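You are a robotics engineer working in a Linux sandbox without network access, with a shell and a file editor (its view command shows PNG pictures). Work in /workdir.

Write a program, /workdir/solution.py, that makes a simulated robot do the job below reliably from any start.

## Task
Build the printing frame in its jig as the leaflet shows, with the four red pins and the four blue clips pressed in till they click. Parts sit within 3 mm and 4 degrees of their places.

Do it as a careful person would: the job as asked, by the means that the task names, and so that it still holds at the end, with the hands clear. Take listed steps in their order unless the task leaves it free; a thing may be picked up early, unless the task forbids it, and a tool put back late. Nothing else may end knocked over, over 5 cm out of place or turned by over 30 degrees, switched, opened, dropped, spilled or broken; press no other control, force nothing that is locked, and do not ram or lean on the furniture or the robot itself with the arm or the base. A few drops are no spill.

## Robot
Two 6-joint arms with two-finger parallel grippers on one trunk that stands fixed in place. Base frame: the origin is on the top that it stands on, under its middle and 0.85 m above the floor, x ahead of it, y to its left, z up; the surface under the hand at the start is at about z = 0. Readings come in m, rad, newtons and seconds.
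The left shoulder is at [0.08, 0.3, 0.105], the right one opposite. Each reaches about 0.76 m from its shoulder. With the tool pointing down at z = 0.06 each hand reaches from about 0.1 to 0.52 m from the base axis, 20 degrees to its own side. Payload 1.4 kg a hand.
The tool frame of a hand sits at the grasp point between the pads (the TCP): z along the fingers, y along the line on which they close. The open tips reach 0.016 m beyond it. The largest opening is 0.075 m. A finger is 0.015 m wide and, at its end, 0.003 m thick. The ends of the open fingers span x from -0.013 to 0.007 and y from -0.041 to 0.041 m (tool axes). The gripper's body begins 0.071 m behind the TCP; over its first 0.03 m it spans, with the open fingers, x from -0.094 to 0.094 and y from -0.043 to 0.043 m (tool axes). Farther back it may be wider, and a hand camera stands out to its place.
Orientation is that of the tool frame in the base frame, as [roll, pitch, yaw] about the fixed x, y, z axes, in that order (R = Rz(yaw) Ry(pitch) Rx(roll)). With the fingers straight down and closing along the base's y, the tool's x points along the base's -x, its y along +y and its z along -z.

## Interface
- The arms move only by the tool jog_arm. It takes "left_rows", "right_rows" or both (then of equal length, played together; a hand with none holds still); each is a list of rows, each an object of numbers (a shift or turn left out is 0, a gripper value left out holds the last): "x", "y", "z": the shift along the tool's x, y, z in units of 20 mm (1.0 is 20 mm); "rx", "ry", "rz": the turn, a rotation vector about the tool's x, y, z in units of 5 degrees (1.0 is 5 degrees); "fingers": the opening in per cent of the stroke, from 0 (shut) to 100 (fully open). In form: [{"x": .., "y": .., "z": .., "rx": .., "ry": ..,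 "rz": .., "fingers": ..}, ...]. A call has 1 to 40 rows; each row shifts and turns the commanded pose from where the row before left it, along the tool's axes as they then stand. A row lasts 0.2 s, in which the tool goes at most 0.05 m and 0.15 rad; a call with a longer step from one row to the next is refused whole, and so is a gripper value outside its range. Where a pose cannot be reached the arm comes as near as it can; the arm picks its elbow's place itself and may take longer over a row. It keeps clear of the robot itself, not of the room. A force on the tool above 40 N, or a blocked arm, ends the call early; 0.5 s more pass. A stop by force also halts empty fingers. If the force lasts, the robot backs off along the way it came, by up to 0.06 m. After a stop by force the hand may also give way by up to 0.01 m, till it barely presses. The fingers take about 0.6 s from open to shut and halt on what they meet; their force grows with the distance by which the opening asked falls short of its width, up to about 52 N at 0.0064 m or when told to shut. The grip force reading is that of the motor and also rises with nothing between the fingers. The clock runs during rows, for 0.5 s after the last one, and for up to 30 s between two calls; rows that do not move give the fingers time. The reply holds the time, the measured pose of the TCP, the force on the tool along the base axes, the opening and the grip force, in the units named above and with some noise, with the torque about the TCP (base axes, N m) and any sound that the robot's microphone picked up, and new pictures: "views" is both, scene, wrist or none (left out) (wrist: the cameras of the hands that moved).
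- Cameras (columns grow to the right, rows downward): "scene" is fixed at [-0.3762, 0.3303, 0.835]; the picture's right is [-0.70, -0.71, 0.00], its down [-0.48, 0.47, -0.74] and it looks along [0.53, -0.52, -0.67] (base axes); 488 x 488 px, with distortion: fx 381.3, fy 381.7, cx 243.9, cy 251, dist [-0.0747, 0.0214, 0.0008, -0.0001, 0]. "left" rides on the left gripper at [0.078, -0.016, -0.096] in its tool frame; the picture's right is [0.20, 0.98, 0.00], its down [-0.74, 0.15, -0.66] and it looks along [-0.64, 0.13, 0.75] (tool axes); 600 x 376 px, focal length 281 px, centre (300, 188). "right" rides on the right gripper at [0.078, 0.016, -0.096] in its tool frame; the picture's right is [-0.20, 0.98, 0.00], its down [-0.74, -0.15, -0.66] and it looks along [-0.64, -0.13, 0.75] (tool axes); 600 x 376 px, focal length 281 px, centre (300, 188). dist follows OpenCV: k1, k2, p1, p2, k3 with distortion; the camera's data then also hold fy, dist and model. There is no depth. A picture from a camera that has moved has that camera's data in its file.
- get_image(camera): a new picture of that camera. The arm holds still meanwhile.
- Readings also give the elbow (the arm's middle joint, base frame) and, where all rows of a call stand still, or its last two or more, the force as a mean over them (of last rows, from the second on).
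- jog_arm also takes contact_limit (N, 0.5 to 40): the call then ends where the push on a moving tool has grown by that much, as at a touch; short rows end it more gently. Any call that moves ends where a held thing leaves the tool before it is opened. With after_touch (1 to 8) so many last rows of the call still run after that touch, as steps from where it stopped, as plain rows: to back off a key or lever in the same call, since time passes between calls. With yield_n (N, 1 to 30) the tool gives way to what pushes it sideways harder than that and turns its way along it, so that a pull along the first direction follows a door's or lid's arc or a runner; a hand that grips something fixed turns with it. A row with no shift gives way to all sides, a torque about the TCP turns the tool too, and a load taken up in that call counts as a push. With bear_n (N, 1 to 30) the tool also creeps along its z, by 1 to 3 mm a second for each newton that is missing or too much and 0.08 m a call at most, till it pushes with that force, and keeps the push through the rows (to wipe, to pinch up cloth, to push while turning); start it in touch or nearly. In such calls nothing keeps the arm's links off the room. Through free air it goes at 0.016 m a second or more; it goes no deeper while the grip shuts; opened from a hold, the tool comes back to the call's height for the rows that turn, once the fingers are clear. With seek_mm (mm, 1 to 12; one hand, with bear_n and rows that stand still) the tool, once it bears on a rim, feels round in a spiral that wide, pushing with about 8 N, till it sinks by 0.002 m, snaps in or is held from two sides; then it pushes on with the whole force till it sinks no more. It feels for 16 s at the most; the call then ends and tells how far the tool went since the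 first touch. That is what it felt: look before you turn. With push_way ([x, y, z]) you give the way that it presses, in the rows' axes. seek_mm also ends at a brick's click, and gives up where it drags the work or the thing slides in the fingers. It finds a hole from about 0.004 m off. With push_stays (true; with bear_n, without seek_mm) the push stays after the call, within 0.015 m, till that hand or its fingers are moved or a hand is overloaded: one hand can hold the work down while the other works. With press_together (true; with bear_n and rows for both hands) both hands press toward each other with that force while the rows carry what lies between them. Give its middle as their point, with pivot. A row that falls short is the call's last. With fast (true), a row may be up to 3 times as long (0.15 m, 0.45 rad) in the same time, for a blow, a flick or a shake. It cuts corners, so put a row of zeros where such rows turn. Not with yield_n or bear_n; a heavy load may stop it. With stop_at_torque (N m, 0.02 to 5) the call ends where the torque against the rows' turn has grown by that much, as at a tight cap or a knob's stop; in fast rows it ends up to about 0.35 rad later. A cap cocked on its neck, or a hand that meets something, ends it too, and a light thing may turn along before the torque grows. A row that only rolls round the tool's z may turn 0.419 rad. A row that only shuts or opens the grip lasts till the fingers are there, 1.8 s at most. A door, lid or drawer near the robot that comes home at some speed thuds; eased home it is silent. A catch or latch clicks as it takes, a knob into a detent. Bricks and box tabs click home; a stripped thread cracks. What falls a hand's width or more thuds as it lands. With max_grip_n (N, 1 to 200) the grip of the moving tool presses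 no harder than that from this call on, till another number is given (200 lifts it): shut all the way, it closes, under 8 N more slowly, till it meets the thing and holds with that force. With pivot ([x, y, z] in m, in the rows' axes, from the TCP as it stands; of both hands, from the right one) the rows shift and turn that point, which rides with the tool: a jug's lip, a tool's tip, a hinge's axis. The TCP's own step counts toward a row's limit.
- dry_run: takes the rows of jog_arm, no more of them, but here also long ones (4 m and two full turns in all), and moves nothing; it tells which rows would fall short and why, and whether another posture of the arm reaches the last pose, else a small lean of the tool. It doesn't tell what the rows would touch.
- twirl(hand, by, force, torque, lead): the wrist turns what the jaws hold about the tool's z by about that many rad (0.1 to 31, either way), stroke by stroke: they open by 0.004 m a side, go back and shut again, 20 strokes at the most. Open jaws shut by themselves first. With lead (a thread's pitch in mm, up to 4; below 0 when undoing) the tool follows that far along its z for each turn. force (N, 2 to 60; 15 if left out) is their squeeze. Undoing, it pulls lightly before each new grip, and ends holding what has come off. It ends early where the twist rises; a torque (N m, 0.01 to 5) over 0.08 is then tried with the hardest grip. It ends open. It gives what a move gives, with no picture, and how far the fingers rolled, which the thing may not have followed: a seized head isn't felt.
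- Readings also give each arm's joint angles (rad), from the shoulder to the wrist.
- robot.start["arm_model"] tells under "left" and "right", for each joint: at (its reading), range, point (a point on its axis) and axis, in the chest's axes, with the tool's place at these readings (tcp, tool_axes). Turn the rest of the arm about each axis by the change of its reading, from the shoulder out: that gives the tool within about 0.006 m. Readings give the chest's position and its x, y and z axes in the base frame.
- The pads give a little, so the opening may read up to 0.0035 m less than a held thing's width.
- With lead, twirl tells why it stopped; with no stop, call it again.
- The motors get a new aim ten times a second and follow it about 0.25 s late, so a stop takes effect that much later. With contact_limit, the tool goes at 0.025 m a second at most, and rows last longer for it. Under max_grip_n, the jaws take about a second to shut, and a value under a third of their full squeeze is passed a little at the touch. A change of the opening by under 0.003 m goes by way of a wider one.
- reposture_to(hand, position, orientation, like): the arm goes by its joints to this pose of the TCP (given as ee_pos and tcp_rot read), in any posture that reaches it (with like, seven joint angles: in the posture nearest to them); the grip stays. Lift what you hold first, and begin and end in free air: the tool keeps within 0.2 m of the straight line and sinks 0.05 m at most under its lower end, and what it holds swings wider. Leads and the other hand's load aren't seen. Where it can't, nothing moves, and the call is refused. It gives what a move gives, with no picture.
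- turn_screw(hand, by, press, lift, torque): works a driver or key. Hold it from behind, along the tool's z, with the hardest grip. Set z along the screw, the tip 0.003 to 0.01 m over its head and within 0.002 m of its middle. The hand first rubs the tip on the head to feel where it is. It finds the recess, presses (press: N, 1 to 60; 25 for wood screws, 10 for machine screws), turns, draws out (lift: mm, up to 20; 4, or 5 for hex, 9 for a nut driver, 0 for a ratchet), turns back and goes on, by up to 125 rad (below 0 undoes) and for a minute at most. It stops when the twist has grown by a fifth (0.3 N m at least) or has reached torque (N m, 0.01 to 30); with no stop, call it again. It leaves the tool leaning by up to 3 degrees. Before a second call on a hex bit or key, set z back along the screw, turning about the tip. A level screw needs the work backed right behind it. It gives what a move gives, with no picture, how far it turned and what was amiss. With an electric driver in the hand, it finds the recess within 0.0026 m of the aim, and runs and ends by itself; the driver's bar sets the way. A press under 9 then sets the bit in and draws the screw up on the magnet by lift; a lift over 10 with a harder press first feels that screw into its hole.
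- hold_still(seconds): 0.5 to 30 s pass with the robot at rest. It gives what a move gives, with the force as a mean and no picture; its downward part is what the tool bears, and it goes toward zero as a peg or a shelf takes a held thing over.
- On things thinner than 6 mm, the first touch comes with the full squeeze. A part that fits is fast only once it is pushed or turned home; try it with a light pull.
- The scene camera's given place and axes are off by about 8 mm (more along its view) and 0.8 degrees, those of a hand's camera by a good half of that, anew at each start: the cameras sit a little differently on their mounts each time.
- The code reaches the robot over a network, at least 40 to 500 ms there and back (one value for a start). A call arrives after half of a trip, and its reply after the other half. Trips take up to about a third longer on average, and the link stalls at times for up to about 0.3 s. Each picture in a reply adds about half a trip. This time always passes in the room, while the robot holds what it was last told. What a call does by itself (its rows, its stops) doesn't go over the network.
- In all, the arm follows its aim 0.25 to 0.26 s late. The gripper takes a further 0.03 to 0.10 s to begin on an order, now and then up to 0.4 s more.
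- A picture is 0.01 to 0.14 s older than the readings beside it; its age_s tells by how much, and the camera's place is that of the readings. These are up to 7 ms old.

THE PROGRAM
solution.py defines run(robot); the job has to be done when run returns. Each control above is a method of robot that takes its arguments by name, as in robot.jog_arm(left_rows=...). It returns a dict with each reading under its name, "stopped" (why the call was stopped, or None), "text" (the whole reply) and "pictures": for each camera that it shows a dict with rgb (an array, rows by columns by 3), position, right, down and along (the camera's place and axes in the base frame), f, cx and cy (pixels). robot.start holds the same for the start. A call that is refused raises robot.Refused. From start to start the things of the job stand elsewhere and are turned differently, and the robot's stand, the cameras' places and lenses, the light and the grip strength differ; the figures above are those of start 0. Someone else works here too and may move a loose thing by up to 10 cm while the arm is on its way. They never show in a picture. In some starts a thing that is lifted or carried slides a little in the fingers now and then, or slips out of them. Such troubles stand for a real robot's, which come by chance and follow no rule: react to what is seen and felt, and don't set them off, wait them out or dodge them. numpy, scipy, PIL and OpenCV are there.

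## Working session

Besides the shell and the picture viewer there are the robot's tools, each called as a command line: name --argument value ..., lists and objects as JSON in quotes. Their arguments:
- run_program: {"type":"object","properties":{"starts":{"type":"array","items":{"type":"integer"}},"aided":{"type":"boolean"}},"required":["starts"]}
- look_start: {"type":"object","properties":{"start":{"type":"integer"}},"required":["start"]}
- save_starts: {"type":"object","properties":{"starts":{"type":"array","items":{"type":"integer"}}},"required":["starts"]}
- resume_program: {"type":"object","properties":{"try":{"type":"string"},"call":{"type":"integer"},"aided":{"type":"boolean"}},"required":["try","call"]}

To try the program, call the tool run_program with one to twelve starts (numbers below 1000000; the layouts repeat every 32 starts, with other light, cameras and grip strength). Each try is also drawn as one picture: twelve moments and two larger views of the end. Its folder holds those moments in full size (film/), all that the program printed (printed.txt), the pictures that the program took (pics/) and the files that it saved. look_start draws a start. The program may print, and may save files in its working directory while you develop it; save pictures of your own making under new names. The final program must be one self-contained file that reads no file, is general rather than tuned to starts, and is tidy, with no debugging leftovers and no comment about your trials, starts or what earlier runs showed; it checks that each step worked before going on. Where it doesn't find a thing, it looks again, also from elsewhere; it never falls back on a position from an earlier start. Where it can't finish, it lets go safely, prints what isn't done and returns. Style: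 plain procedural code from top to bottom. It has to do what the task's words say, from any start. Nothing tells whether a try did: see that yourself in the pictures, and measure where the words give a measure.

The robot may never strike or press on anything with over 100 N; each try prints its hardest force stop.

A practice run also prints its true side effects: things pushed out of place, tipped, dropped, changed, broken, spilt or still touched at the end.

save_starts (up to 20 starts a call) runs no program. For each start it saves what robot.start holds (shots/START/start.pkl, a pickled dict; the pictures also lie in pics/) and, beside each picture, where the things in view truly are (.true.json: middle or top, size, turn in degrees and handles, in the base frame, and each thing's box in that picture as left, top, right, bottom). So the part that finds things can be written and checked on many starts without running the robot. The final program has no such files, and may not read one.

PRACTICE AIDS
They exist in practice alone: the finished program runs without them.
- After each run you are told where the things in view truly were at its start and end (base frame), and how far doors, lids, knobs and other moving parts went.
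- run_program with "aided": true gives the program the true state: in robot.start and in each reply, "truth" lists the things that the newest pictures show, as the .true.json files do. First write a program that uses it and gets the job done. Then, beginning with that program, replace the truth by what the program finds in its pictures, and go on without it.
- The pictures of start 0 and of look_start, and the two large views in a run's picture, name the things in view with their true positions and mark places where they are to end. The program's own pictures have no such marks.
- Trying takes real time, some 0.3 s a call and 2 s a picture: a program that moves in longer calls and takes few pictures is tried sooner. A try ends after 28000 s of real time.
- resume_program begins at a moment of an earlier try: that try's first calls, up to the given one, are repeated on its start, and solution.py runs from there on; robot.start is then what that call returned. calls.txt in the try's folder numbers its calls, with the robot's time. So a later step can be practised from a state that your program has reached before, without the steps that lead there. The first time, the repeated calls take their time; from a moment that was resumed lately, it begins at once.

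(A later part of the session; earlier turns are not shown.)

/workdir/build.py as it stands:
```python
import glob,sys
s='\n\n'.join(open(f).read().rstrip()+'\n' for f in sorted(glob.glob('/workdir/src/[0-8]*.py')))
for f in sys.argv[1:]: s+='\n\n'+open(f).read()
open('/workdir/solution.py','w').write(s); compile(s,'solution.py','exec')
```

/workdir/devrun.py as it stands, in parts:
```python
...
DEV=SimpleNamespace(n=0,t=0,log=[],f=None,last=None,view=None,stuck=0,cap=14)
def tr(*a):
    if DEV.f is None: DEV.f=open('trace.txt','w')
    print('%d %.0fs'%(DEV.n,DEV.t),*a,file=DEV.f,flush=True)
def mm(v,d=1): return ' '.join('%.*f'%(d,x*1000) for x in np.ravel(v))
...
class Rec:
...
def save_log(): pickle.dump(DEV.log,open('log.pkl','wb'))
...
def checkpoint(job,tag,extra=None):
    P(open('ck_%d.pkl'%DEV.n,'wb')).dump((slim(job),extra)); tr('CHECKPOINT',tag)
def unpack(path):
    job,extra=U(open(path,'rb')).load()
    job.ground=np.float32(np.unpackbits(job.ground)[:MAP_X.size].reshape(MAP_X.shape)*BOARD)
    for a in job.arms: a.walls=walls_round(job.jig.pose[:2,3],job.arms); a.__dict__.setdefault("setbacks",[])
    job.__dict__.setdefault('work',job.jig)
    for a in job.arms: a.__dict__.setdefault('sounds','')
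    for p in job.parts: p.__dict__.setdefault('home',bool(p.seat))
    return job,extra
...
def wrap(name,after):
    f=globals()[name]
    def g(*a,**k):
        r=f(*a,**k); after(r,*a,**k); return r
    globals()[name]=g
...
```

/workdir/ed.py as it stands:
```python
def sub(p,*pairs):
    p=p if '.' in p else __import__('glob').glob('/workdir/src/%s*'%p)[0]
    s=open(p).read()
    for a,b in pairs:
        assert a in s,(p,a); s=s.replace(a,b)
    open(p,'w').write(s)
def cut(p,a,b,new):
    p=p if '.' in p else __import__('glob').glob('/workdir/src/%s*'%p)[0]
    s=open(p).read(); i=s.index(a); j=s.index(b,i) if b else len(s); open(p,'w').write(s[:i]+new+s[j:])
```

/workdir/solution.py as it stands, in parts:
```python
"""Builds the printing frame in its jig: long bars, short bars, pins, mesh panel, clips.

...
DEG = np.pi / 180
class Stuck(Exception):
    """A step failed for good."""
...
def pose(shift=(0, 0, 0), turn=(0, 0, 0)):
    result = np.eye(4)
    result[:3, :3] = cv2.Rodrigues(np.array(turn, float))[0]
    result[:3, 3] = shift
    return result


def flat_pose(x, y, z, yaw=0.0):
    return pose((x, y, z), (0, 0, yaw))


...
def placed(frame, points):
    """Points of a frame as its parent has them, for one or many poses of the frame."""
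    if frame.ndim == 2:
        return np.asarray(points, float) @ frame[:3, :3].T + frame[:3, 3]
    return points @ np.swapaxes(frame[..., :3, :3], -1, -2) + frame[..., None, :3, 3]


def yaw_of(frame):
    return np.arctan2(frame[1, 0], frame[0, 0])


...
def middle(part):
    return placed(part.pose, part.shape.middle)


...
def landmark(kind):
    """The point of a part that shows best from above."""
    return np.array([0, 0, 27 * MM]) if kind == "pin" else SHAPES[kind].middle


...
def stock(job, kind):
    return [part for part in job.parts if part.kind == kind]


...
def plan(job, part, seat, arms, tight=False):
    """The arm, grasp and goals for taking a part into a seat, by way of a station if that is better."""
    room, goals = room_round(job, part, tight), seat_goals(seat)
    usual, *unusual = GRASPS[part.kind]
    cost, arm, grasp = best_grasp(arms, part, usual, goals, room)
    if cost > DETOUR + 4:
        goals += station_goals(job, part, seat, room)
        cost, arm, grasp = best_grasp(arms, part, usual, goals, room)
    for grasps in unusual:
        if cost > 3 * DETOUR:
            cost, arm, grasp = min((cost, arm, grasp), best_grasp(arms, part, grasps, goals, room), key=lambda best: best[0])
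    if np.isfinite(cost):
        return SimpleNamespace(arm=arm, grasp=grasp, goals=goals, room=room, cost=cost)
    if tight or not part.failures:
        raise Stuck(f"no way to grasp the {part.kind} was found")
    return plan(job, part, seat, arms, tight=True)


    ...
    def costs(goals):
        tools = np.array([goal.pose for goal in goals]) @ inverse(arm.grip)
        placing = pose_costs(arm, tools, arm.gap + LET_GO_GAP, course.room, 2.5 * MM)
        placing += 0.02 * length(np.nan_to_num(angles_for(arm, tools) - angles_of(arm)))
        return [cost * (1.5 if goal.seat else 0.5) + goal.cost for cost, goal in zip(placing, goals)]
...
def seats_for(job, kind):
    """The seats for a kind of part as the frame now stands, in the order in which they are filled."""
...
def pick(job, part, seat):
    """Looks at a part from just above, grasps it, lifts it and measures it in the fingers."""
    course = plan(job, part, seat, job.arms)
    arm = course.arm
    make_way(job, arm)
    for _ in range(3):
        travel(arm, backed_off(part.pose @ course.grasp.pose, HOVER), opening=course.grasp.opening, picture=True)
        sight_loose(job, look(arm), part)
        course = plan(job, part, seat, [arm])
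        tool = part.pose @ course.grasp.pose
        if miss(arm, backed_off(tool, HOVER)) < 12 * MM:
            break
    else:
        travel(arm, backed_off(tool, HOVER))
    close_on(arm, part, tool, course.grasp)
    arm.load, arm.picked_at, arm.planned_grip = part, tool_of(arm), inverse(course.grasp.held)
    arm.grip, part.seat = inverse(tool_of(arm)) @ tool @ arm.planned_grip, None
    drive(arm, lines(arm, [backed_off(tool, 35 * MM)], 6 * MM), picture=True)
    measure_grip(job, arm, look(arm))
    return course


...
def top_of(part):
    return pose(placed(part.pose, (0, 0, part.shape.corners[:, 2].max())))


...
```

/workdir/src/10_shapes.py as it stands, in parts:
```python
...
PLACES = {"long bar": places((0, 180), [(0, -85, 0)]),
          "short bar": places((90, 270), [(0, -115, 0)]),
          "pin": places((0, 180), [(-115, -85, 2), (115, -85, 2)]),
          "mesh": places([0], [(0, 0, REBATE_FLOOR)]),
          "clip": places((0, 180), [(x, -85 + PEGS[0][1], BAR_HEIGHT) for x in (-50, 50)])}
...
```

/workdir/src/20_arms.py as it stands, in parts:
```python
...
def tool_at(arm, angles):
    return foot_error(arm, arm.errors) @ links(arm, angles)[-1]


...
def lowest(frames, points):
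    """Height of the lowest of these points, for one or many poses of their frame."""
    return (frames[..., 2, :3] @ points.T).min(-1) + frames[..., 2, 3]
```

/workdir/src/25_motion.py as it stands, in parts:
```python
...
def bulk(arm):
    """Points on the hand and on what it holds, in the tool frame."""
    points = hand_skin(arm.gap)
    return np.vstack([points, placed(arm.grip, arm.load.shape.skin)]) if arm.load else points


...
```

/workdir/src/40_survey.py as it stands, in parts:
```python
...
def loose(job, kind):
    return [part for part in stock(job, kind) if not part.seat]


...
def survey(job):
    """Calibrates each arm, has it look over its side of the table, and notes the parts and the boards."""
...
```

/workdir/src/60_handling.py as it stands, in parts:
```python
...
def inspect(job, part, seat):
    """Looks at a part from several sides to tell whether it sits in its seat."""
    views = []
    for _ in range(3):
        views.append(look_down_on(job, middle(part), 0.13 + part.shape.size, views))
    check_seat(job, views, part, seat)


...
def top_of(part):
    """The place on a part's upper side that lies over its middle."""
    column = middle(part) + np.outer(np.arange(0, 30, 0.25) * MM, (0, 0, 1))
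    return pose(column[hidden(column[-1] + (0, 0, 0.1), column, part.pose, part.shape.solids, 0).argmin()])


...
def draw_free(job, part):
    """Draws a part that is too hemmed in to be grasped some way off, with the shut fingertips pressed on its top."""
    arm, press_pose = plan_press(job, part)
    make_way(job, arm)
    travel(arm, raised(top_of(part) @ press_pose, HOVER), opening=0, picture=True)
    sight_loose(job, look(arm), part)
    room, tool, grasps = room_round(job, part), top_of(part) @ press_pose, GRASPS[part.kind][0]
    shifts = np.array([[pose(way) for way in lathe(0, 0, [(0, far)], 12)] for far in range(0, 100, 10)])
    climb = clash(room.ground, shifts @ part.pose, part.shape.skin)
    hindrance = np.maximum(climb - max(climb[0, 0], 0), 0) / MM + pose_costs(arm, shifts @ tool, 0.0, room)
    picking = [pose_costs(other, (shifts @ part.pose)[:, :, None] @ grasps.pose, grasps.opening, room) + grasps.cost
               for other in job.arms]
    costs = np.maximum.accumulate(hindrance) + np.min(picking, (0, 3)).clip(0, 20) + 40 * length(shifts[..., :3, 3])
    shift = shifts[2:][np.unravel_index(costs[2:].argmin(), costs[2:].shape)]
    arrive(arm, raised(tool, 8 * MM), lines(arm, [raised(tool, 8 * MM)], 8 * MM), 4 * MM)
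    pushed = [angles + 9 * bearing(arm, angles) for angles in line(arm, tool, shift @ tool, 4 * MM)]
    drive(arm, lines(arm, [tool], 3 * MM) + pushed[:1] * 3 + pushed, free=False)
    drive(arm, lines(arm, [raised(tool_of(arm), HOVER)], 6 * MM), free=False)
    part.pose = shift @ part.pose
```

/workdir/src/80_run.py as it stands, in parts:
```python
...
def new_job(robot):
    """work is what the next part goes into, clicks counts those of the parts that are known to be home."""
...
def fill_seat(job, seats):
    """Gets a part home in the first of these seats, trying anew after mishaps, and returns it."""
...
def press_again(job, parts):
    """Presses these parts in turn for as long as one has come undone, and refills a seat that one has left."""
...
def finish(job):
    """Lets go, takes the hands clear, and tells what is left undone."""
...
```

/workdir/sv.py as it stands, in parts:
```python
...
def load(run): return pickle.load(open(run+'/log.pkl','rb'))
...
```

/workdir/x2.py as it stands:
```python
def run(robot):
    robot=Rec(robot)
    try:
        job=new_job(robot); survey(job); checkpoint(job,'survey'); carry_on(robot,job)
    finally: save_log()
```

```bash
cd /workdir && cat > /tmp/e.py <<'E'
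import sys; sys.path.insert(0,'/workdir')
from ed import *
sub('50',
("""    if tight or not part.failures:
""","""    if tight or part.failures % 3 != 1:
"""),
("""    \"\"\"The arm, grasp and goals for taking a part into a seat, by way of a station if that is better.\"\"\"
""","""    \"\"\"The arm, grasp and goals for taking a part into a seat, by way of a station if that is better.
    The second of each three tries may take a tight grasp.\"\"\"
"""),
)
sub('60',
("""    \"\"\"The place on a part's upper side that lies over its middle.\"\"\"
    column = middle(part) + np.outer""","""    \"\"\"The place on a part's upper side that lies over its landmark.\"\"\"
    column = placed(part.pose, landmark(part.kind)) + np.outer"""),
("""    \"\"\"Looks at a part from just above, grasps it, lifts it and measures it in the fingers.\"\"\"
    course = plan(job, part, seat, job.arms)
""","""    \"\"\"Looks at a part from just above, grasps it, lifts it and measures it in the fingers.\"\"\"
    try:
        course = plan(job, part, seat, job.arms)
    except Stuck:
        if part.failures % 3 == 2:
            draw_free(job, part)
        raise
"""),
("""    shift = shifts[2:][np""","""    if not np.isfinite(costs[2:].min()):
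        raise Stuck(f"the {part.kind} cannot be drawn free")
    shift = shifts[2:][np"""),
)
E
python3 /tmp/e.py; cat > t43.py <<'E'
import sys,time
exec(open('solution.py').read())
job,seats=unpack('runs/032_start196/ck_81.pkl')
for p in job.parts: print(p.kind,mm(middle(p),0),round(yaw_of(p.pose)/DEG),p.home); p.failures=0
b=stock(job,'short bar')
def put(p,x,y,z,yaw,roll):
    p.pose=flat_pose(x,y,z,yaw*DEG)@pose(turn=(roll*DEG,0,0))@pose(-p.shape.middle)
put(b[0],.415,-.356,.02,-179,0); put(b[1],.344,-.313,.016,0,-20)
seats=seats_for(job,'short bar')
for p in b:
  for f in (0,1):
    p.failures=f; t=time.time()
    try: c=plan(job,p,seats[0],job.arms); print(f,c.arm.name,c.cost,mm(c.grasp.held[:3,3]),c.grasp.opening,time.time()-t)
    except Stuck as e: print(f,e,time.time()-t)
# drag planning only
part=b[1]
travel=lambda *a,**k:None; make_way=lambda *a:None; sight_loose=lambda *a:None; look=lambda a:None; arrive=lambda *a,**k:None; drive=lambda *a,**k:None
t=time.time(); old=middle(part); print(mm(top_of(part)[:3,3])); draw_free(job,part); print(mm(middle(part)-old),time.time()-t)
E
python3 build.py devrun.py x2.py && python3 t43.py
```

```text
long bar 230 -147 32 -90 True
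long bar 399 -147 32 90 True
pin rack 288 150 21 90 False
short bar 420 -415 18 0 False
short bar 419 -350 19 -180 False
pin 460 -61 16 0 False
pin 219 186 18 0 False
pin 164 -2 17 0 False
pin 215 53 16 0 False
mesh 428 151 18 90 False
clip 336 -522 12 90 False
clip 555 -523 10 139 False
clip 64 -510 5 124 False
clip 501 -605 9 138 False
0 right 10.016885862101217 42.3 0.0 25.0 0.038 1.3117034435272217
1 right 10.016885862101217 42.3 0.0 25.0 0.038 1.308640956878662
0 right 19.14237638364261 91.0 0.0 28.0 0.049502661838369356 1.355602741241455
1 right 19.14237638364261 91.0 0.0 28.0 0.049502661838369356 1.35365629196167
344.0 -313.0 29.0
80.0 0.0 0.0 0.27575182914733887
```

```bash
cd /workdir && cat > x9.py <<'E'
DEV.cap=80; DEV.todo=0; DEV.arm_drop=False
_drive0=drive
def drive(arm,path,*a,**k):
    if DEV.arm_drop and arm.load:
        DEV.arm_drop=False
        high=[i for i,q in enumerate(path) if lowest(tool_at(arm,q),bulk(arm))>0.06]
        if len(high)>3:
            i=DEV.rng.choice(high[:-2]); k0=max(i-2,0)
            if k0: _drive0(arm,path[:k0])
            _drive0(arm,path[k0:min(k0+6,high[-1]+1)],opening=arm.gap+0.02)
            tr('DROPPED',arm.load.kind,mm(tool_at(arm,path[i])[:3,3],0))
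            raise Stuck('let fall on purpose')
    return _drive0(arm,path,*a,**k)
def before(name):
    f=globals()[name]
    def g(job,arm,goal):
        if DEV.todo>0: DEV.todo-=1; DEV.arm_drop=True
        return f(job,arm,goal)
    globals()[name]=g
before('put_in'); before('put_down')
wrap('draw_free',lambda r,job,part: tr('DRAWN',part.kind,'to',mm(middle(part),0)))
_lose0=lose
def lose(job,part):
    _lose0(job,part); checkpoint(job,'lost')
def run(robot):
    robot=Rec(robot)
    rng=DEV.rng=np.random.default_rng(int(robot.start['pictures']['right']['rgb'].sum())%1000)
    try:
        job=new_job(robot); survey(job); checkpoint(job,'survey')
        try:
            for kind in PLACES:
                seats=seats_for(job,kind)
                if kind!='mesh' and rng.random()<0.5:
                    with contextlib.suppress(Stuck):
                        p=loose(job,kind)[rng.integers(len(loose(job,kind)))]; tr('DRAW from',kind,mm(middle(p),0)); draw_free(job,p); inspect(job,p,seats[0])
                while seats:
                    DEV.todo=2 if 'bar' in kind else 1 if kind=='mesh' else int(rng.random()<0.5)
                    press_again(job,[fill_seat(job,seats)])
                    seats=seats[1:]; checkpoint(job,kind,seats)
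            press_again(job,2*(stock(job,'clip')+stock(job,'pin')))
        except (Stuck,robot.Refused) as e: print('GAVE UP',e)
        finish(job)
    finally: save_log()
E
python3 build.py devrun.py x9.py
```

```text
(no output)
```

run_program --starts '[228,232,233,234,235,236,238,239]' --aided true

```text
start 228: the program ran to its end; ended at 2121 s after 597 calls; force stops 0; side effects: none; picture: runs/035_start228/film.png
truly, at the start (base frame, m): long frame bar middle [0.211, -0.46, 0.024], turned -90.0 degrees; short frame bar middle [0.415, -0.355, 0.02], turned -180.0 degrees; long frame bar middle [0.396, -0.579, 0.024], turned 86.0 degrees; short frame bar middle [0.415, -0.419, 0.02], turned 0.0 degrees; yellow mesh panel middle [0.427, 0.145, 0.016], turned -90.0 degrees; red corner pin middle [0.214, 0.05, 0.017], turned -7.0 degrees; blue mesh clip middle [0.331, -0.525, 0.013], turned -90.0 degrees; blue mesh clip middle [0.059, -0.512, 0.005], turned -56.0 degrees; red corner pin middle [0.162, -0.005, 0.017], turned -116.0 degrees; blue mesh clip middle [0.496, -0.609, 0.01], turned 138.0 degrees; red corner pin middle [0.457, -0.067, 0.017], turned -165.0 degrees; blue mesh clip middle [0.55, -0.527, 0.009], turned 139.0 degrees; mesh panel board middle [0.387, 0.145, 0.016], turned -90.0 degrees; front panel of the first station middle [0.127, -0.782, 0.0], its own corners [[0.088, -0.624, 0.0], [0.084, -0.925, 0.0], [0.19, -0.949, 0.0], [0.202, -0.63, 0.0]], 100% lying open; sample screen middle [0.425, 0.47, 0.013], turned -90.0 degrees; middle panel of the first station middle [0.29, -0.797, 0.0], its own corners [[0.25, -0.641, 0.0], [0.247, -0.94, 0.0], [0.351, -0.96, 0.0], [0.364, -0.65, 0.0]], 100% lying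 open
truly, at the end (base frame, m): long frame bar middle [0.397, -0.15, 0.032], turned 90.0 degrees; short frame bar middle [0.312, -0.034, 0.028], turned -180.0 degrees; long frame bar middle [0.227, -0.15, 0.032], turned -90.0 degrees; short frame bar middle [0.313, -0.265, 0.028], turned 0.0 degrees; yellow mesh panel middle [0.313, -0.149, 0.044], turned -90.0 degrees; red corner pin middle [0.397, -0.035, 0.035], turned 118.0 degrees; blue mesh clip middle [0.23, -0.2, 0.045], turned -90.0 degrees; red corner pin middle [0.227, -0.035, 0.035], turned 176.0 degrees; blue mesh clip middle [0.394, -0.2, 0.045], turned -90.0 degrees; red corner pin middle [0.227, -0.265, 0.035], turned -22.0 degrees; blue mesh clip middle [0.394, -0.1, 0.045], turned -91.0 degrees; red corner pin middle [0.398, -0.265, 0.035], turned 175.0 degrees; blue mesh clip middle [0.23, -0.1, 0.045], turned -90.0 degrees; front panel of the first station middle [0.127, -0.782, 0.0], its own corners [[0.088, -0.624, 0.0], [0.084, -0.925, 0.0], [0.19, -0.949, 0.0], [0.202, -0.63, 0.0]], 100% lying open; small squeegee middle [0.237, 0.47, 0.034], turned -90.0 degrees; middle panel of the first station middle [0.29, -0.797, 0.0], its own corners [[0.25, -0.641, 0.0], [0.247, -0.94, 0.0], [0.351, -0.96, 0.0], [0.364, -0.65, 0.0]], 100% lying open
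truly, parts that move: first near register stop slides from -40 (shut) to 40 (open) mm: 0 at the start, 0 to 0 on the way, 0 at the end; first near wing screw turns from 0 (shut) to 180 (open) degrees: 0 at the start, 0 to 0 on the way, 0 at the end
The frame is built.

start 232: the program ran to its end; ended at 2899 s after 803 calls; force stops 0; side effects: none; picture: runs/035_start232/film.png
truly, at the start (base frame, m): long frame bar middle [0.211, -0.36, 0.024], turned -90.0 degrees; short frame bar middle [0.515, -0.246, 0.02], turned 10.0 degrees; long frame bar middle [0.263, -0.36, 0.024], turned 90.0 degrees; short frame bar middle [0.33, -0.308, 0.02], turned 85.0 degrees; yellow mesh panel middle [0.427, 0.245, 0.016], turned -90.0 degrees; red corner pin middle [0.46, 0.036, 0.017], turned 166.0 degrees; blue mesh clip middle [0.417, -0.412, 0.013], turned 149.0 degrees; red corner pin middle [0.17, 0.241, 0.017], turned 150.0 degrees; blue mesh clip middle [0.661, -0.359, 0.005], turned 30.0 degrees; red corner pin middle [0.512, 0.095, 0.017], turned 50.0 degrees; blue mesh clip middle [0.155, -0.354, 0.005], turned 90.0 degrees; red corner pin middle [0.525, 0.034, 0.017], turned 22.0 degrees; blue mesh clip middle [0.536, -0.48, 0.011], turned -143.0 degrees; mesh panel board middle [0.387, 0.245, 0.016], turned -90.0 degrees; front panel of the first station middle [0.127, -0.682, 0.0], its own corners [[0.088, -0.524, 0.0], [0.084, -0.825, 0.0], [0.19, -0.849, 0.0], [0.202, -0.53, 0.0]], 100% lying open; middle panel of the first station middle [0.29, -0.697, 0.0], its own corners [[0.25, -0.541, 0.0], [0.247, -0.84, 0.0], [0.351, -0.86, 0.0], [0.364, -0.55, 0.0]], 100% lying open
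truly, at the end (base frame, m): long frame bar middle [0.398, -0.049, 0.032], turned 90.0 degrees; short frame bar middle [0.313, -0.164, 0.028], turned 0.0 degrees; long frame bar middle [0.228, -0.05, 0.032], turned -90.0 degrees; short frame bar middle [0.312, 0.066, 0.028], turned -180.0 degrees; yellow mesh panel middle [0.313, -0.048, 0.044], turned -90.0 degrees; red corner pin middle [0.398, 0.066, 0.035], turned -170.0 degrees; blue mesh clip middle [0.395, 0.001, 0.045], turned -91.0 degrees; red corner pin middle [0.227, -0.165, 0.035], turned 128.0 degrees; blue mesh clip middle [0.231, 0.0, 0.045], turned 90.0 degrees; red corner pin middle [0.228, 0.065, 0.035], turned 17.0 degrees; blue mesh clip middle [0.23, -0.1, 0.045], turned -91.0 degrees; red corner pin middle [0.397, -0.164, 0.035], turned -20.0 degrees; blue mesh clip middle [0.395, -0.099, 0.045], turned -91.0 degrees; front panel of the first station middle [0.127, -0.682, 0.0], its own corners [[0.088, -0.524, 0.0], [0.084, -0.825, 0.0], [0.19, -0.849, 0.0], [0.202, -0.53, 0.0]], 100% lying open; small squeegee middle [0.237, 0.57, 0.034], turned -90.0 degrees; middle panel of the first station middle [0.29, -0.697, 0.0], its own corners [[0.25, -0.541, 0.0], [0.247, -0.84, 0.0], [0.351, -0.86, 0.0], [0.364, -0.55, 0.0]], 100% lying open
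The frame is built.

start 233: the program ran to its end; ended at 2349 s after 405 calls; force stops 0; side effects: none; picture: runs/035_start233/film.png
truly, at the start (base frame, m): long frame bar middle [0.211, -0.36, 0.024], turned -90.0 degrees; short frame bar middle [0.495, -0.228, 0.02], turned 177.0 degrees; long frame bar middle [0.139, -0.389, 0.016], turned 92.0 degrees; short frame bar middle [0.359, -0.312, 0.02], turned 176.0 degrees; yellow mesh panel middle [0.429, 0.246, 0.016], turned -87.0 degrees; red corner pin middle [0.2, 0.303, 0.017], turned 45.0 degrees; blue mesh clip middle [0.6, -0.366, 0.005], turned 28.0 degrees; red corner pin middle [0.472, 0.028, 0.017], turned -152.0 degrees; blue mesh clip middle [0.321, -0.516, 0.005], turned -6.0 degrees; red corner pin middle [0.263, 0.136, 0.025], turned 175.0 degrees; blue mesh clip middle [0.487, -0.52, 0.005], turned -149.0 degrees; red corner pin middle [0.479, -0.013, 0.017], turned -114.0 degrees; blue mesh clip middle [0.345, -0.386, 0.013], turned -48.0 degrees; mesh panel board middle [0.389, 0.243, 0.016], turned -87.0 degrees; front panel of the first station middle [0.127, -0.682, 0.0], its own corners [[0.088, -0.524, 0.0], [0.084, -0.825, 0.0], [0.19, -0.849, 0.0], [0.202, -0.53, 0.0]], 100% lying open; middle panel of the first station middle [0.29, -0.697, 0.0], its own corners [[0.25, -0.541, 0.0], [0.247, -0.84, 0.0], [0.351, -0.86, 0.0], [0.364, -0.55, 0.0]], 100% lying open
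truly, at the end (base frame, m): long frame bar middle [0.397, -0.051, 0.032], turned 90.0 degrees; short frame bar middle [0.495, -0.228, 0.02], turned 177.0 degrees; long frame bar middle [0.126, -0.432, 0.015], turned 88.0 degrees; short frame bar middle [0.359, -0.312, 0.02], turned 176.0 degrees; yellow mesh panel middle [0.429, 0.246, 0.016], turned -87.0 degrees; red corner pin middle [0.2, 0.303, 0.017], turned 45.0 degrees; blue mesh clip middle [0.6, -0.366, 0.005], turned 28.0 degrees; red corner pin middle [0.472, 0.028, 0.017], turned -152.0 degrees; blue mesh clip middle [0.321, -0.516, 0.005], turned -6.0 degrees; red corner pin middle [0.263, 0.136, 0.025], turned 175.0 degrees; blue mesh clip middle [0.487, -0.52, 0.005], turned -149.0 degrees; red corner pin middle [0.479, -0.013, 0.017], turned -114.0 degrees; blue mesh clip middle [0.345, -0.386, 0.013], turned -48.0 degrees; small squeegee middle [0.237, 0.57, 0.034], turned -90.0 degrees; front panel of the first station middle [0.127, -0.682, 0.0], its own corners [[0.088, -0.524, 0.0], [0.084, -0.825, 0.0], [0.19, -0.849, 0.0], [0.202, -0.53, 0.0]], 100% lying open; middle panel of the first station middle [0.29, -0.697, 0.0], its own corners [[0.25, -0.541, 0.0], [0.247, -0.84, 0.0], [0.351, -0.86, 0.0], [0.364, -0.55, 0.0]], 100% lying open
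GAVE UP no loose long bar was found
Not done: 1 x long bar not fitted, 2 x short bar not fitted, 4 x pin not fitted, 1 x mesh not fitted, 4 x clip not fitted

start 234: the program ran to its end; ended at 2040 s after 323 calls; force stops 0; side effects: none; picture: runs/035_start234/film.png
truly, at the start (base frame, m): long frame bar middle [0.175, -0.379, 0.023], turned -104.0 degrees; short frame bar middle [0.415, -0.255, 0.02], turned -180.0 degrees; long frame bar middle [0.263, -0.36, 0.024], turned 90.0 degrees; short frame bar middle [0.415, -0.319, 0.02], turned 0.0 degrees; yellow mesh panel middle [0.427, 0.245, 0.016], turned -90.0 degrees; red corner pin middle [0.215, 0.251, 0.017], turned 16.0 degrees; blue mesh clip middle [0.525, -0.483, 0.012], turned 52.0 degrees; red corner pin middle [0.307, 0.245, 0.026], turned -18.0 degrees; blue mesh clip middle [0.327, -0.401, 0.013], turned 115.0 degrees; red corner pin middle [0.177, 0.157, 0.017], turned 85.0 degrees; blue mesh clip middle [0.343, -0.522, 0.005], turned -24.0 degrees; red corner pin middle [0.221, 0.302, 0.017], turned 139.0 degrees; blue mesh clip middle [0.493, -0.372, 0.013], turned 22.0 degrees; mesh panel board middle [0.387, 0.245, 0.016], turned -90.0 degrees; frame bar board middle [0.351, -0.36, 0.004], turned -90.0 degrees; frame jig middle [0.312, -0.05, 0.013], turned -90.0 degrees
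truly, at the end (base frame, m): long frame bar middle [0.376, -0.214, 0.022], turned -1.0 degrees; short frame bar middle [0.415, -0.253, 0.02], turned 180.0 degrees; long frame bar middle [0.397, -0.05, 0.032], turned 90.0 degrees; short frame bar middle [0.412, -0.39, 0.02], turned -38.0 degrees; yellow mesh panel middle [0.427, 0.245, 0.016], turned -90.0 degrees; red corner pin middle [0.215, 0.251, 0.017], turned 16.0 degrees; red corner pin middle [0.307, 0.245, 0.026], turned -18.0 degrees; blue mesh clip middle [0.327, -0.401, 0.013], turned 115.0 degrees; red corner pin middle [0.177, 0.157, 0.017], turned 85.0 degrees; red corner pin middle [0.221, 0.302, 0.017], turned 139.0 degrees; small squeegee middle [0.237, 0.57, 0.034], turned -90.0 degrees; front panel of the first station middle [0.127, -0.682, 0.0], its own corners [[0.088, -0.524, 0.0], [0.084, -0.825, 0.0], [0.19, -0.849, 0.0], [0.202, -0.53, 0.0]], 100% lying open; middle panel of the first station middle [0.29, -0.697, 0.0], its own corners [[0.25, -0.541, 0.0], [0.247, -0.84, 0.0], [0.351, -0.86, 0.0], [0.364, -0.55, 0.0]], 100% lying open; sample screen middle [0.425, 0.57, 0.013], turned -90.0 degrees; first near register stop middle [-0.107, -0.696, -0.007], slid to 0.0 (shut -0.04, open 0.04); back panel of the first station middle [0.446, -0.701, 0.0], its own corners [[0.406, -0.548, 0.0], [0.403, -0.844, 0.0], [0.508, -0.861, 0.0], [0.517, -0.557, 0.0]], 100% lying open
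truly, parts that move: first near register stop slides from -40 (shut) to 40 (open) mm: 0 at the start, 0 to 0 on the way, 0 at the end
GAVE UP no loose long bar was found
Not done: 1 x long bar not fitted, 2 x short bar not fitted, 4 x pin not fitted, 1 x mesh not fitted, 4 x clip not fitted

start 235: the program ran to its end; ended at 2022 s after 586 calls; force stops 0; side effects: none; picture: runs/035_start235/film.png
truly, at the start (base frame, m): long frame bar middle [0.211, -0.46, 0.024], turned -90.0 degrees; short frame bar middle [0.415, -0.355, 0.02], turned -180.0 degrees; long frame bar middle [0.134, -0.461, 0.016], turned -93.0 degrees; short frame bar middle [0.484, -0.433, 0.02], turned 3.0 degrees; yellow mesh panel middle [0.427, 0.145, 0.016], turned -90.0 degrees; red corner pin middle [0.226, 0.085, 0.017], turned 164.0 degrees; blue mesh clip middle [0.361, -0.626, 0.005], turned -93.0 degrees; red corner pin middle [0.512, -0.027, 0.017], turned -104.0 degrees; blue mesh clip middle [0.315, -0.615, 0.01], turned -89.0 degrees; red corner pin middle [0.174, 0.167, 0.017], turned -106.0 degrees; blue mesh clip middle [0.549, -0.58, 0.006], turned 91.0 degrees; red corner pin middle [0.241, 0.218, 0.017], turned -43.0 degrees; blue mesh clip middle [0.457, -0.52, 0.013], turned -36.0 degrees; mesh panel board middle [0.387, 0.145, 0.016], turned -90.0 degrees; frame jig middle [0.312, -0.15, 0.013], turned -90.0 degrees; sample screen middle [0.425, 0.47, 0.013], turned -90.0 degrees
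truly, at the end (base frame, m): long frame bar middle [0.397, -0.149, 0.032], turned 90.0 degrees; short frame bar middle [0.311, -0.034, 0.028], turned 180.0 degrees; long frame bar middle [0.226, -0.15, 0.032], turned -90.0 degrees; short frame bar middle [0.312, -0.265, 0.028], turned 0.0 degrees; yellow mesh panel middle [0.312, -0.149, 0.044], turned -90.0 degrees; red corner pin middle [0.397, -0.265, 0.035], turned -145.0 degrees; blue mesh clip middle [0.23, -0.2, 0.045], turned -90.0 degrees; red corner pin middle [0.397, -0.034, 0.035], turned -32.0 degrees; blue mesh clip middle [0.394, -0.2, 0.045], turned -90.0 degrees; red corner pin middle [0.227, -0.265, 0.035], turned -125.0 degrees; blue mesh clip middle [0.229, -0.1, 0.045], turned 91.0 degrees; red corner pin middle [0.226, -0.035, 0.035], turned -61.0 degrees; blue mesh clip middle [0.394, -0.1, 0.045], turned 90.0 degrees; small squeegee middle [0.237, 0.47, 0.034], turned -90.0 degrees; front panel of the first station middle [0.127, -0.782, 0.0], its own corners [[0.088, -0.624, 0.0], [0.084, -0.925, 0.0], [0.19, -0.949, 0.0], [0.202, -0.63, 0.0]], 100% lying open; middle panel of the first station middle [0.29, -0.797, 0.0], its own corners [[0.25, -0.641, 0.0], [0.247, -0.94, 0.0], [0.351, -0.96, 0.0], [0.364, -0.65, 0.0]], 100% lying open
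The frame is built.

start 236: the program ran to its end; ended at 2476 s after 464 calls; force stops 0; side effects: none; picture: runs/035_start236/film.png
truly, at the start (base frame, m): long frame bar middle [0.209, -0.467, 0.024], turned -89.0 degrees; short frame bar middle [0.41, -0.358, 0.02], turned -179.0 degrees; long frame bar middle [0.26, -0.466, 0.024], turned 91.0 degrees; short frame bar middle [0.412, -0.422, 0.02], turned 1.0 degrees; yellow mesh panel middle [0.427, 0.145, 0.016], turned -90.0 degrees; red corner pin middle [0.489, -0.049, 0.017], turned 62.0 degrees; blue mesh clip middle [0.458, -0.626, 0.01], turned -107.0 degrees; red corner pin middle [0.179, 0.093, 0.017], turned -131.0 degrees; blue mesh clip middle [0.372, -0.556, 0.013], turned 47.0 degrees; red corner pin middle [0.21, 0.154, 0.017], turned -52.0 degrees; red corner pin middle [0.311, 0.153, 0.025], turned -98.0 degrees; blue mesh clip middle [0.512, -0.556, 0.013], turned 154.0 degrees; mesh panel board middle [0.387, 0.145, 0.016], turned -90.0 degrees; front panel of the first station middle [0.127, -0.782, 0.0], its own corners [[0.088, -0.624, 0.0], [0.084, -0.925, 0.0], [0.19, -0.949, 0.0], [0.202, -0.63, 0.0]], 100% lying open; sample screen middle [0.425, 0.47, 0.013], turned -90.0 degrees; middle panel of the first station middle [0.29, -0.797, 0.0], its own corners [[0.25, -0.641, 0.0], [0.247, -0.94, 0.0], [0.351, -0.96, 0.0], [0.364, -0.65, 0.0]], 100% lying open
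truly, at the end (base frame, m): long frame bar middle [0.397, -0.15, 0.032], turned 90.0 degrees; short frame bar middle [0.311, -0.264, 0.028], turned 0.0 degrees; long frame bar middle [0.227, -0.149, 0.032], turned -90.0 degrees; short frame bar middle [0.364, -0.313, 0.027], turned -7.0 degrees; yellow mesh panel middle [0.427, 0.145, 0.016], turned -90.0 degrees; red corner pin middle [0.489, -0.049, 0.017], turned 62.0 degrees; blue mesh clip middle [0.458, -0.626, 0.01], turned -107.0 degrees; red corner pin middle [0.179, 0.093, 0.017], turned -131.0 degrees; blue mesh clip middle [0.372, -0.556, 0.013], turned 47.0 degrees; red corner pin middle [0.21, 0.154, 0.017], turned -52.0 degrees; red corner pin middle [0.311, 0.153, 0.025], turned -98.0 degrees; blue mesh clip middle [0.512, -0.556, 0.013], turned 154.0 degrees; small squeegee middle [0.237, 0.47, 0.034], turned -90.0 degrees; front panel of the first station middle [0.127, -0.782, 0.0], its own corners [[0.088, -0.624, 0.0], [0.084, -0.925, 0.0], [0.19, -0.949, 0.0], [0.202, -0.63, 0.0]], 100% lying open; middle panel of the first station middle [0.29, -0.797, 0.0], its own corners [[0.25, -0.641, 0.0], [0.247, -0.94, 0.0], [0.351, -0.96, 0.0], [0.364, -0.65, 0.0]], 100% lying open; frame bar board middle [0.348, -0.464, 0.004], turned -89.0 degrees
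truly, parts that move: first near wing screw turns from 0 (shut) to 180 (open) degrees: 0 at the start, 0 to 0 on the way, 0 at the end; first near register stop slides from -40 (shut) to 40 (open) mm: 0 at the start, 0 to 0 on the way, 0 at the end
GAVE UP no loose short bar was found
Not done: 1 x short bar not fitted, 4 x pin not fitted, 1 x mesh not fitted, 4 x clip not fitted

start 238: the program ran to its end; ended at 1931 s after 392 calls; force stops 0; side effects: none; picture: runs/035_start238/film.png
truly, at the start (base frame, m): long frame bar middle [0.208, -0.605, 0.024], turned -87.0 degrees; short frame bar middle [0.461, -0.391, 0.017], turned -91.0 degrees; long frame bar middle [0.263, -0.56, 0.024], turned 90.0 degrees; short frame bar middle [0.451, -0.715, 0.017], turned 168.0 degrees; yellow mesh panel middle [0.427, 0.045, 0.016], turned -90.0 degrees; red corner pin middle [0.191, 0.113, 0.017], turned 114.0 degrees; blue mesh clip middle [0.333, -0.592, 0.013], turned -116.0 degrees; red corner pin middle [0.157, -0.178, 0.017], turned -37.0 degrees; blue mesh clip middle [0.148, -0.555, 0.005], turned -80.0 degrees; red corner pin middle [0.253, -0.021, 0.025], turned 17.0 degrees; blue mesh clip middle [0.439, -0.625, 0.013], turned -90.0 degrees; red corner pin middle [0.192, -0.019, 0.017], turned 57.0 degrees; blue mesh clip middle [0.515, -0.592, 0.013], turned 0.0 degrees; sample screen middle [0.425, 0.37, 0.013], turned -90.0 degrees; small squeegee middle [0.237, 0.37, 0.034], turned -90.0 degrees; frame bar board middle [0.351, -0.56, 0.004], turned -90.0 degrees
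truly, at the end (base frame, m): long frame bar middle [0.397, -0.25, 0.032], turned 90.0 degrees; short frame bar middle [0.312, -0.367, 0.028], turned 0.0 degrees; long frame bar middle [0.226, -0.251, 0.032], turned -90.0 degrees; short frame bar middle [0.325, -0.084, 0.017], turned 180.0 degrees; yellow mesh panel middle [0.427, 0.045, 0.016], turned -90.0 degrees; red corner pin middle [0.227, 0.072, 0.009], turned 36.0 degrees; blue mesh clip middle [0.333, -0.593, 0.013], turned -116.0 degrees; red corner pin middle [0.157, -0.178, 0.017], turned -37.0 degrees; blue mesh clip middle [0.148, -0.555, 0.005], turned -80.0 degrees; red corner pin middle [0.253, -0.021, 0.025], turned 17.0 degrees; blue mesh clip middle [0.439, -0.626, 0.013], turned -90.0 degrees; red corner pin middle [0.192, -0.019, 0.017], turned 57.0 degrees; blue mesh clip middle [0.515, -0.593, 0.013], turned -1.0 degrees; frame bar board middle [0.351, -0.561, 0.004], turned -90.0 degrees; small squeegee middle [0.237, 0.37, 0.034], turned -90.0 degrees; front panel of the first station middle [0.127, -0.882, 0.0], its own corners [[0.088, -0.724, 0.0], [0.084, -1.025, 0.0], [0.19, -1.049, 0.0], [0.202, -0.73, 0.0]], 100% lying open
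truly, parts that move: first near wing screw turns from 0 (shut) to 180 (open) degrees: 0 at the start, 0 to 0 on the way, 0 at the end; first near register stop slides from -40 (shut) to 40 (open) mm: 0 at the start, 0 to 0 on the way, 0 at the end
GAVE UP no loose short bar was found
Not done: 1 x short bar not fitted, 4 x pin not fitted, 1 x mesh not fitted, 4 x clip not fitted

start 239: the program ran to its end; ended at 2791 s after 496 calls; force stops 0; side effects: none; picture: runs/035_start239/film.png
truly, at the start (base frame, m): long frame bar middle [0.091, -0.558, 0.016], turned -80.0 degrees; short frame bar middle [0.487, -0.392, 0.019], turned 1.0 degrees; long frame bar middle [0.213, -0.51, 0.024], turned 90.0 degrees; short frame bar middle [0.365, -0.469, 0.02], turned 0.0 degrees; yellow mesh panel middle [0.343, 0.074, 0.016], turned -95.0 degrees; red corner pin middle [0.109, 0.015, 0.017], turned 32.0 degrees; blue mesh clip middle [0.531, -0.505, 0.005], turned 63.0 degrees; red corner pin middle [0.207, -0.014, 0.025], turned 12.0 degrees; blue mesh clip middle [0.305, -0.546, 0.013], turned -74.0 degrees; red corner pin middle [0.257, 0.209, 0.025], turned 94.0 degrees; blue mesh clip middle [0.269, -0.658, 0.011], turned -126.0 degrees; red corner pin middle [0.408, -0.185, 0.017], turned -162.0 degrees; blue mesh clip middle [0.458, -0.6, 0.013], turned 160.0 degrees; sample screen middle [0.375, 0.42, 0.013], turned -90.0 degrees; frame bar board middle [0.301, -0.51, 0.004], turned -90.0 degrees; mesh panel board middle [0.337, 0.095, 0.016], turned -90.0 degrees
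truly, at the end (base frame, m): long frame bar middle [0.347, -0.2, 0.032], turned 90.0 degrees; short frame bar middle [0.261, -0.315, 0.028], turned -1.0 degrees; long frame bar middle [0.176, -0.199, 0.032], turned -90.0 degrees; short frame bar middle [0.286, -0.358, 0.015], turned -1.0 degrees; yellow mesh panel middle [0.343, 0.074, 0.016], turned -95.0 degrees; red corner pin middle [0.109, 0.015, 0.017], turned 32.0 degrees; blue mesh clip middle [0.531, -0.505, 0.005], turned 63.0 degrees; red corner pin middle [0.207, -0.014, 0.025], turned 12.0 degrees; blue mesh clip middle [0.305, -0.546, 0.013], turned -74.0 degrees; red corner pin middle [0.257, 0.209, 0.025], turned 94.0 degrees; blue mesh clip middle [0.269, -0.658, 0.011], turned -126.0 degrees; red corner pin middle [0.408, -0.185, 0.017], turned -162.0 degrees; blue mesh clip middle [0.458, -0.6, 0.013], turned 160.0 degrees; small squeegee middle [0.187, 0.42, 0.034], turned -90.0 degrees; frame bar board middle [0.301, -0.51, 0.004], turned -90.0 degrees; front panel of the first station middle [0.077, -0.832, 0.0], its own corners [[0.038, -0.674, 0.0], [0.034, -0.975, 0.0], [0.14, -0.999, 0.0], [0.152, -0.68, 0.0]], 100% lying open
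truly, parts that move: first near wing screw turns from 0 (shut) to 180 (open) degrees: 0 at the start, 0 to 0 on the way, 0 at the end
GAVE UP no loose short bar was found
Not done: 1 x short bar not fitted, 4 x pin not fitted, 1 x mesh not fitted, 4 x clip not fitted
```

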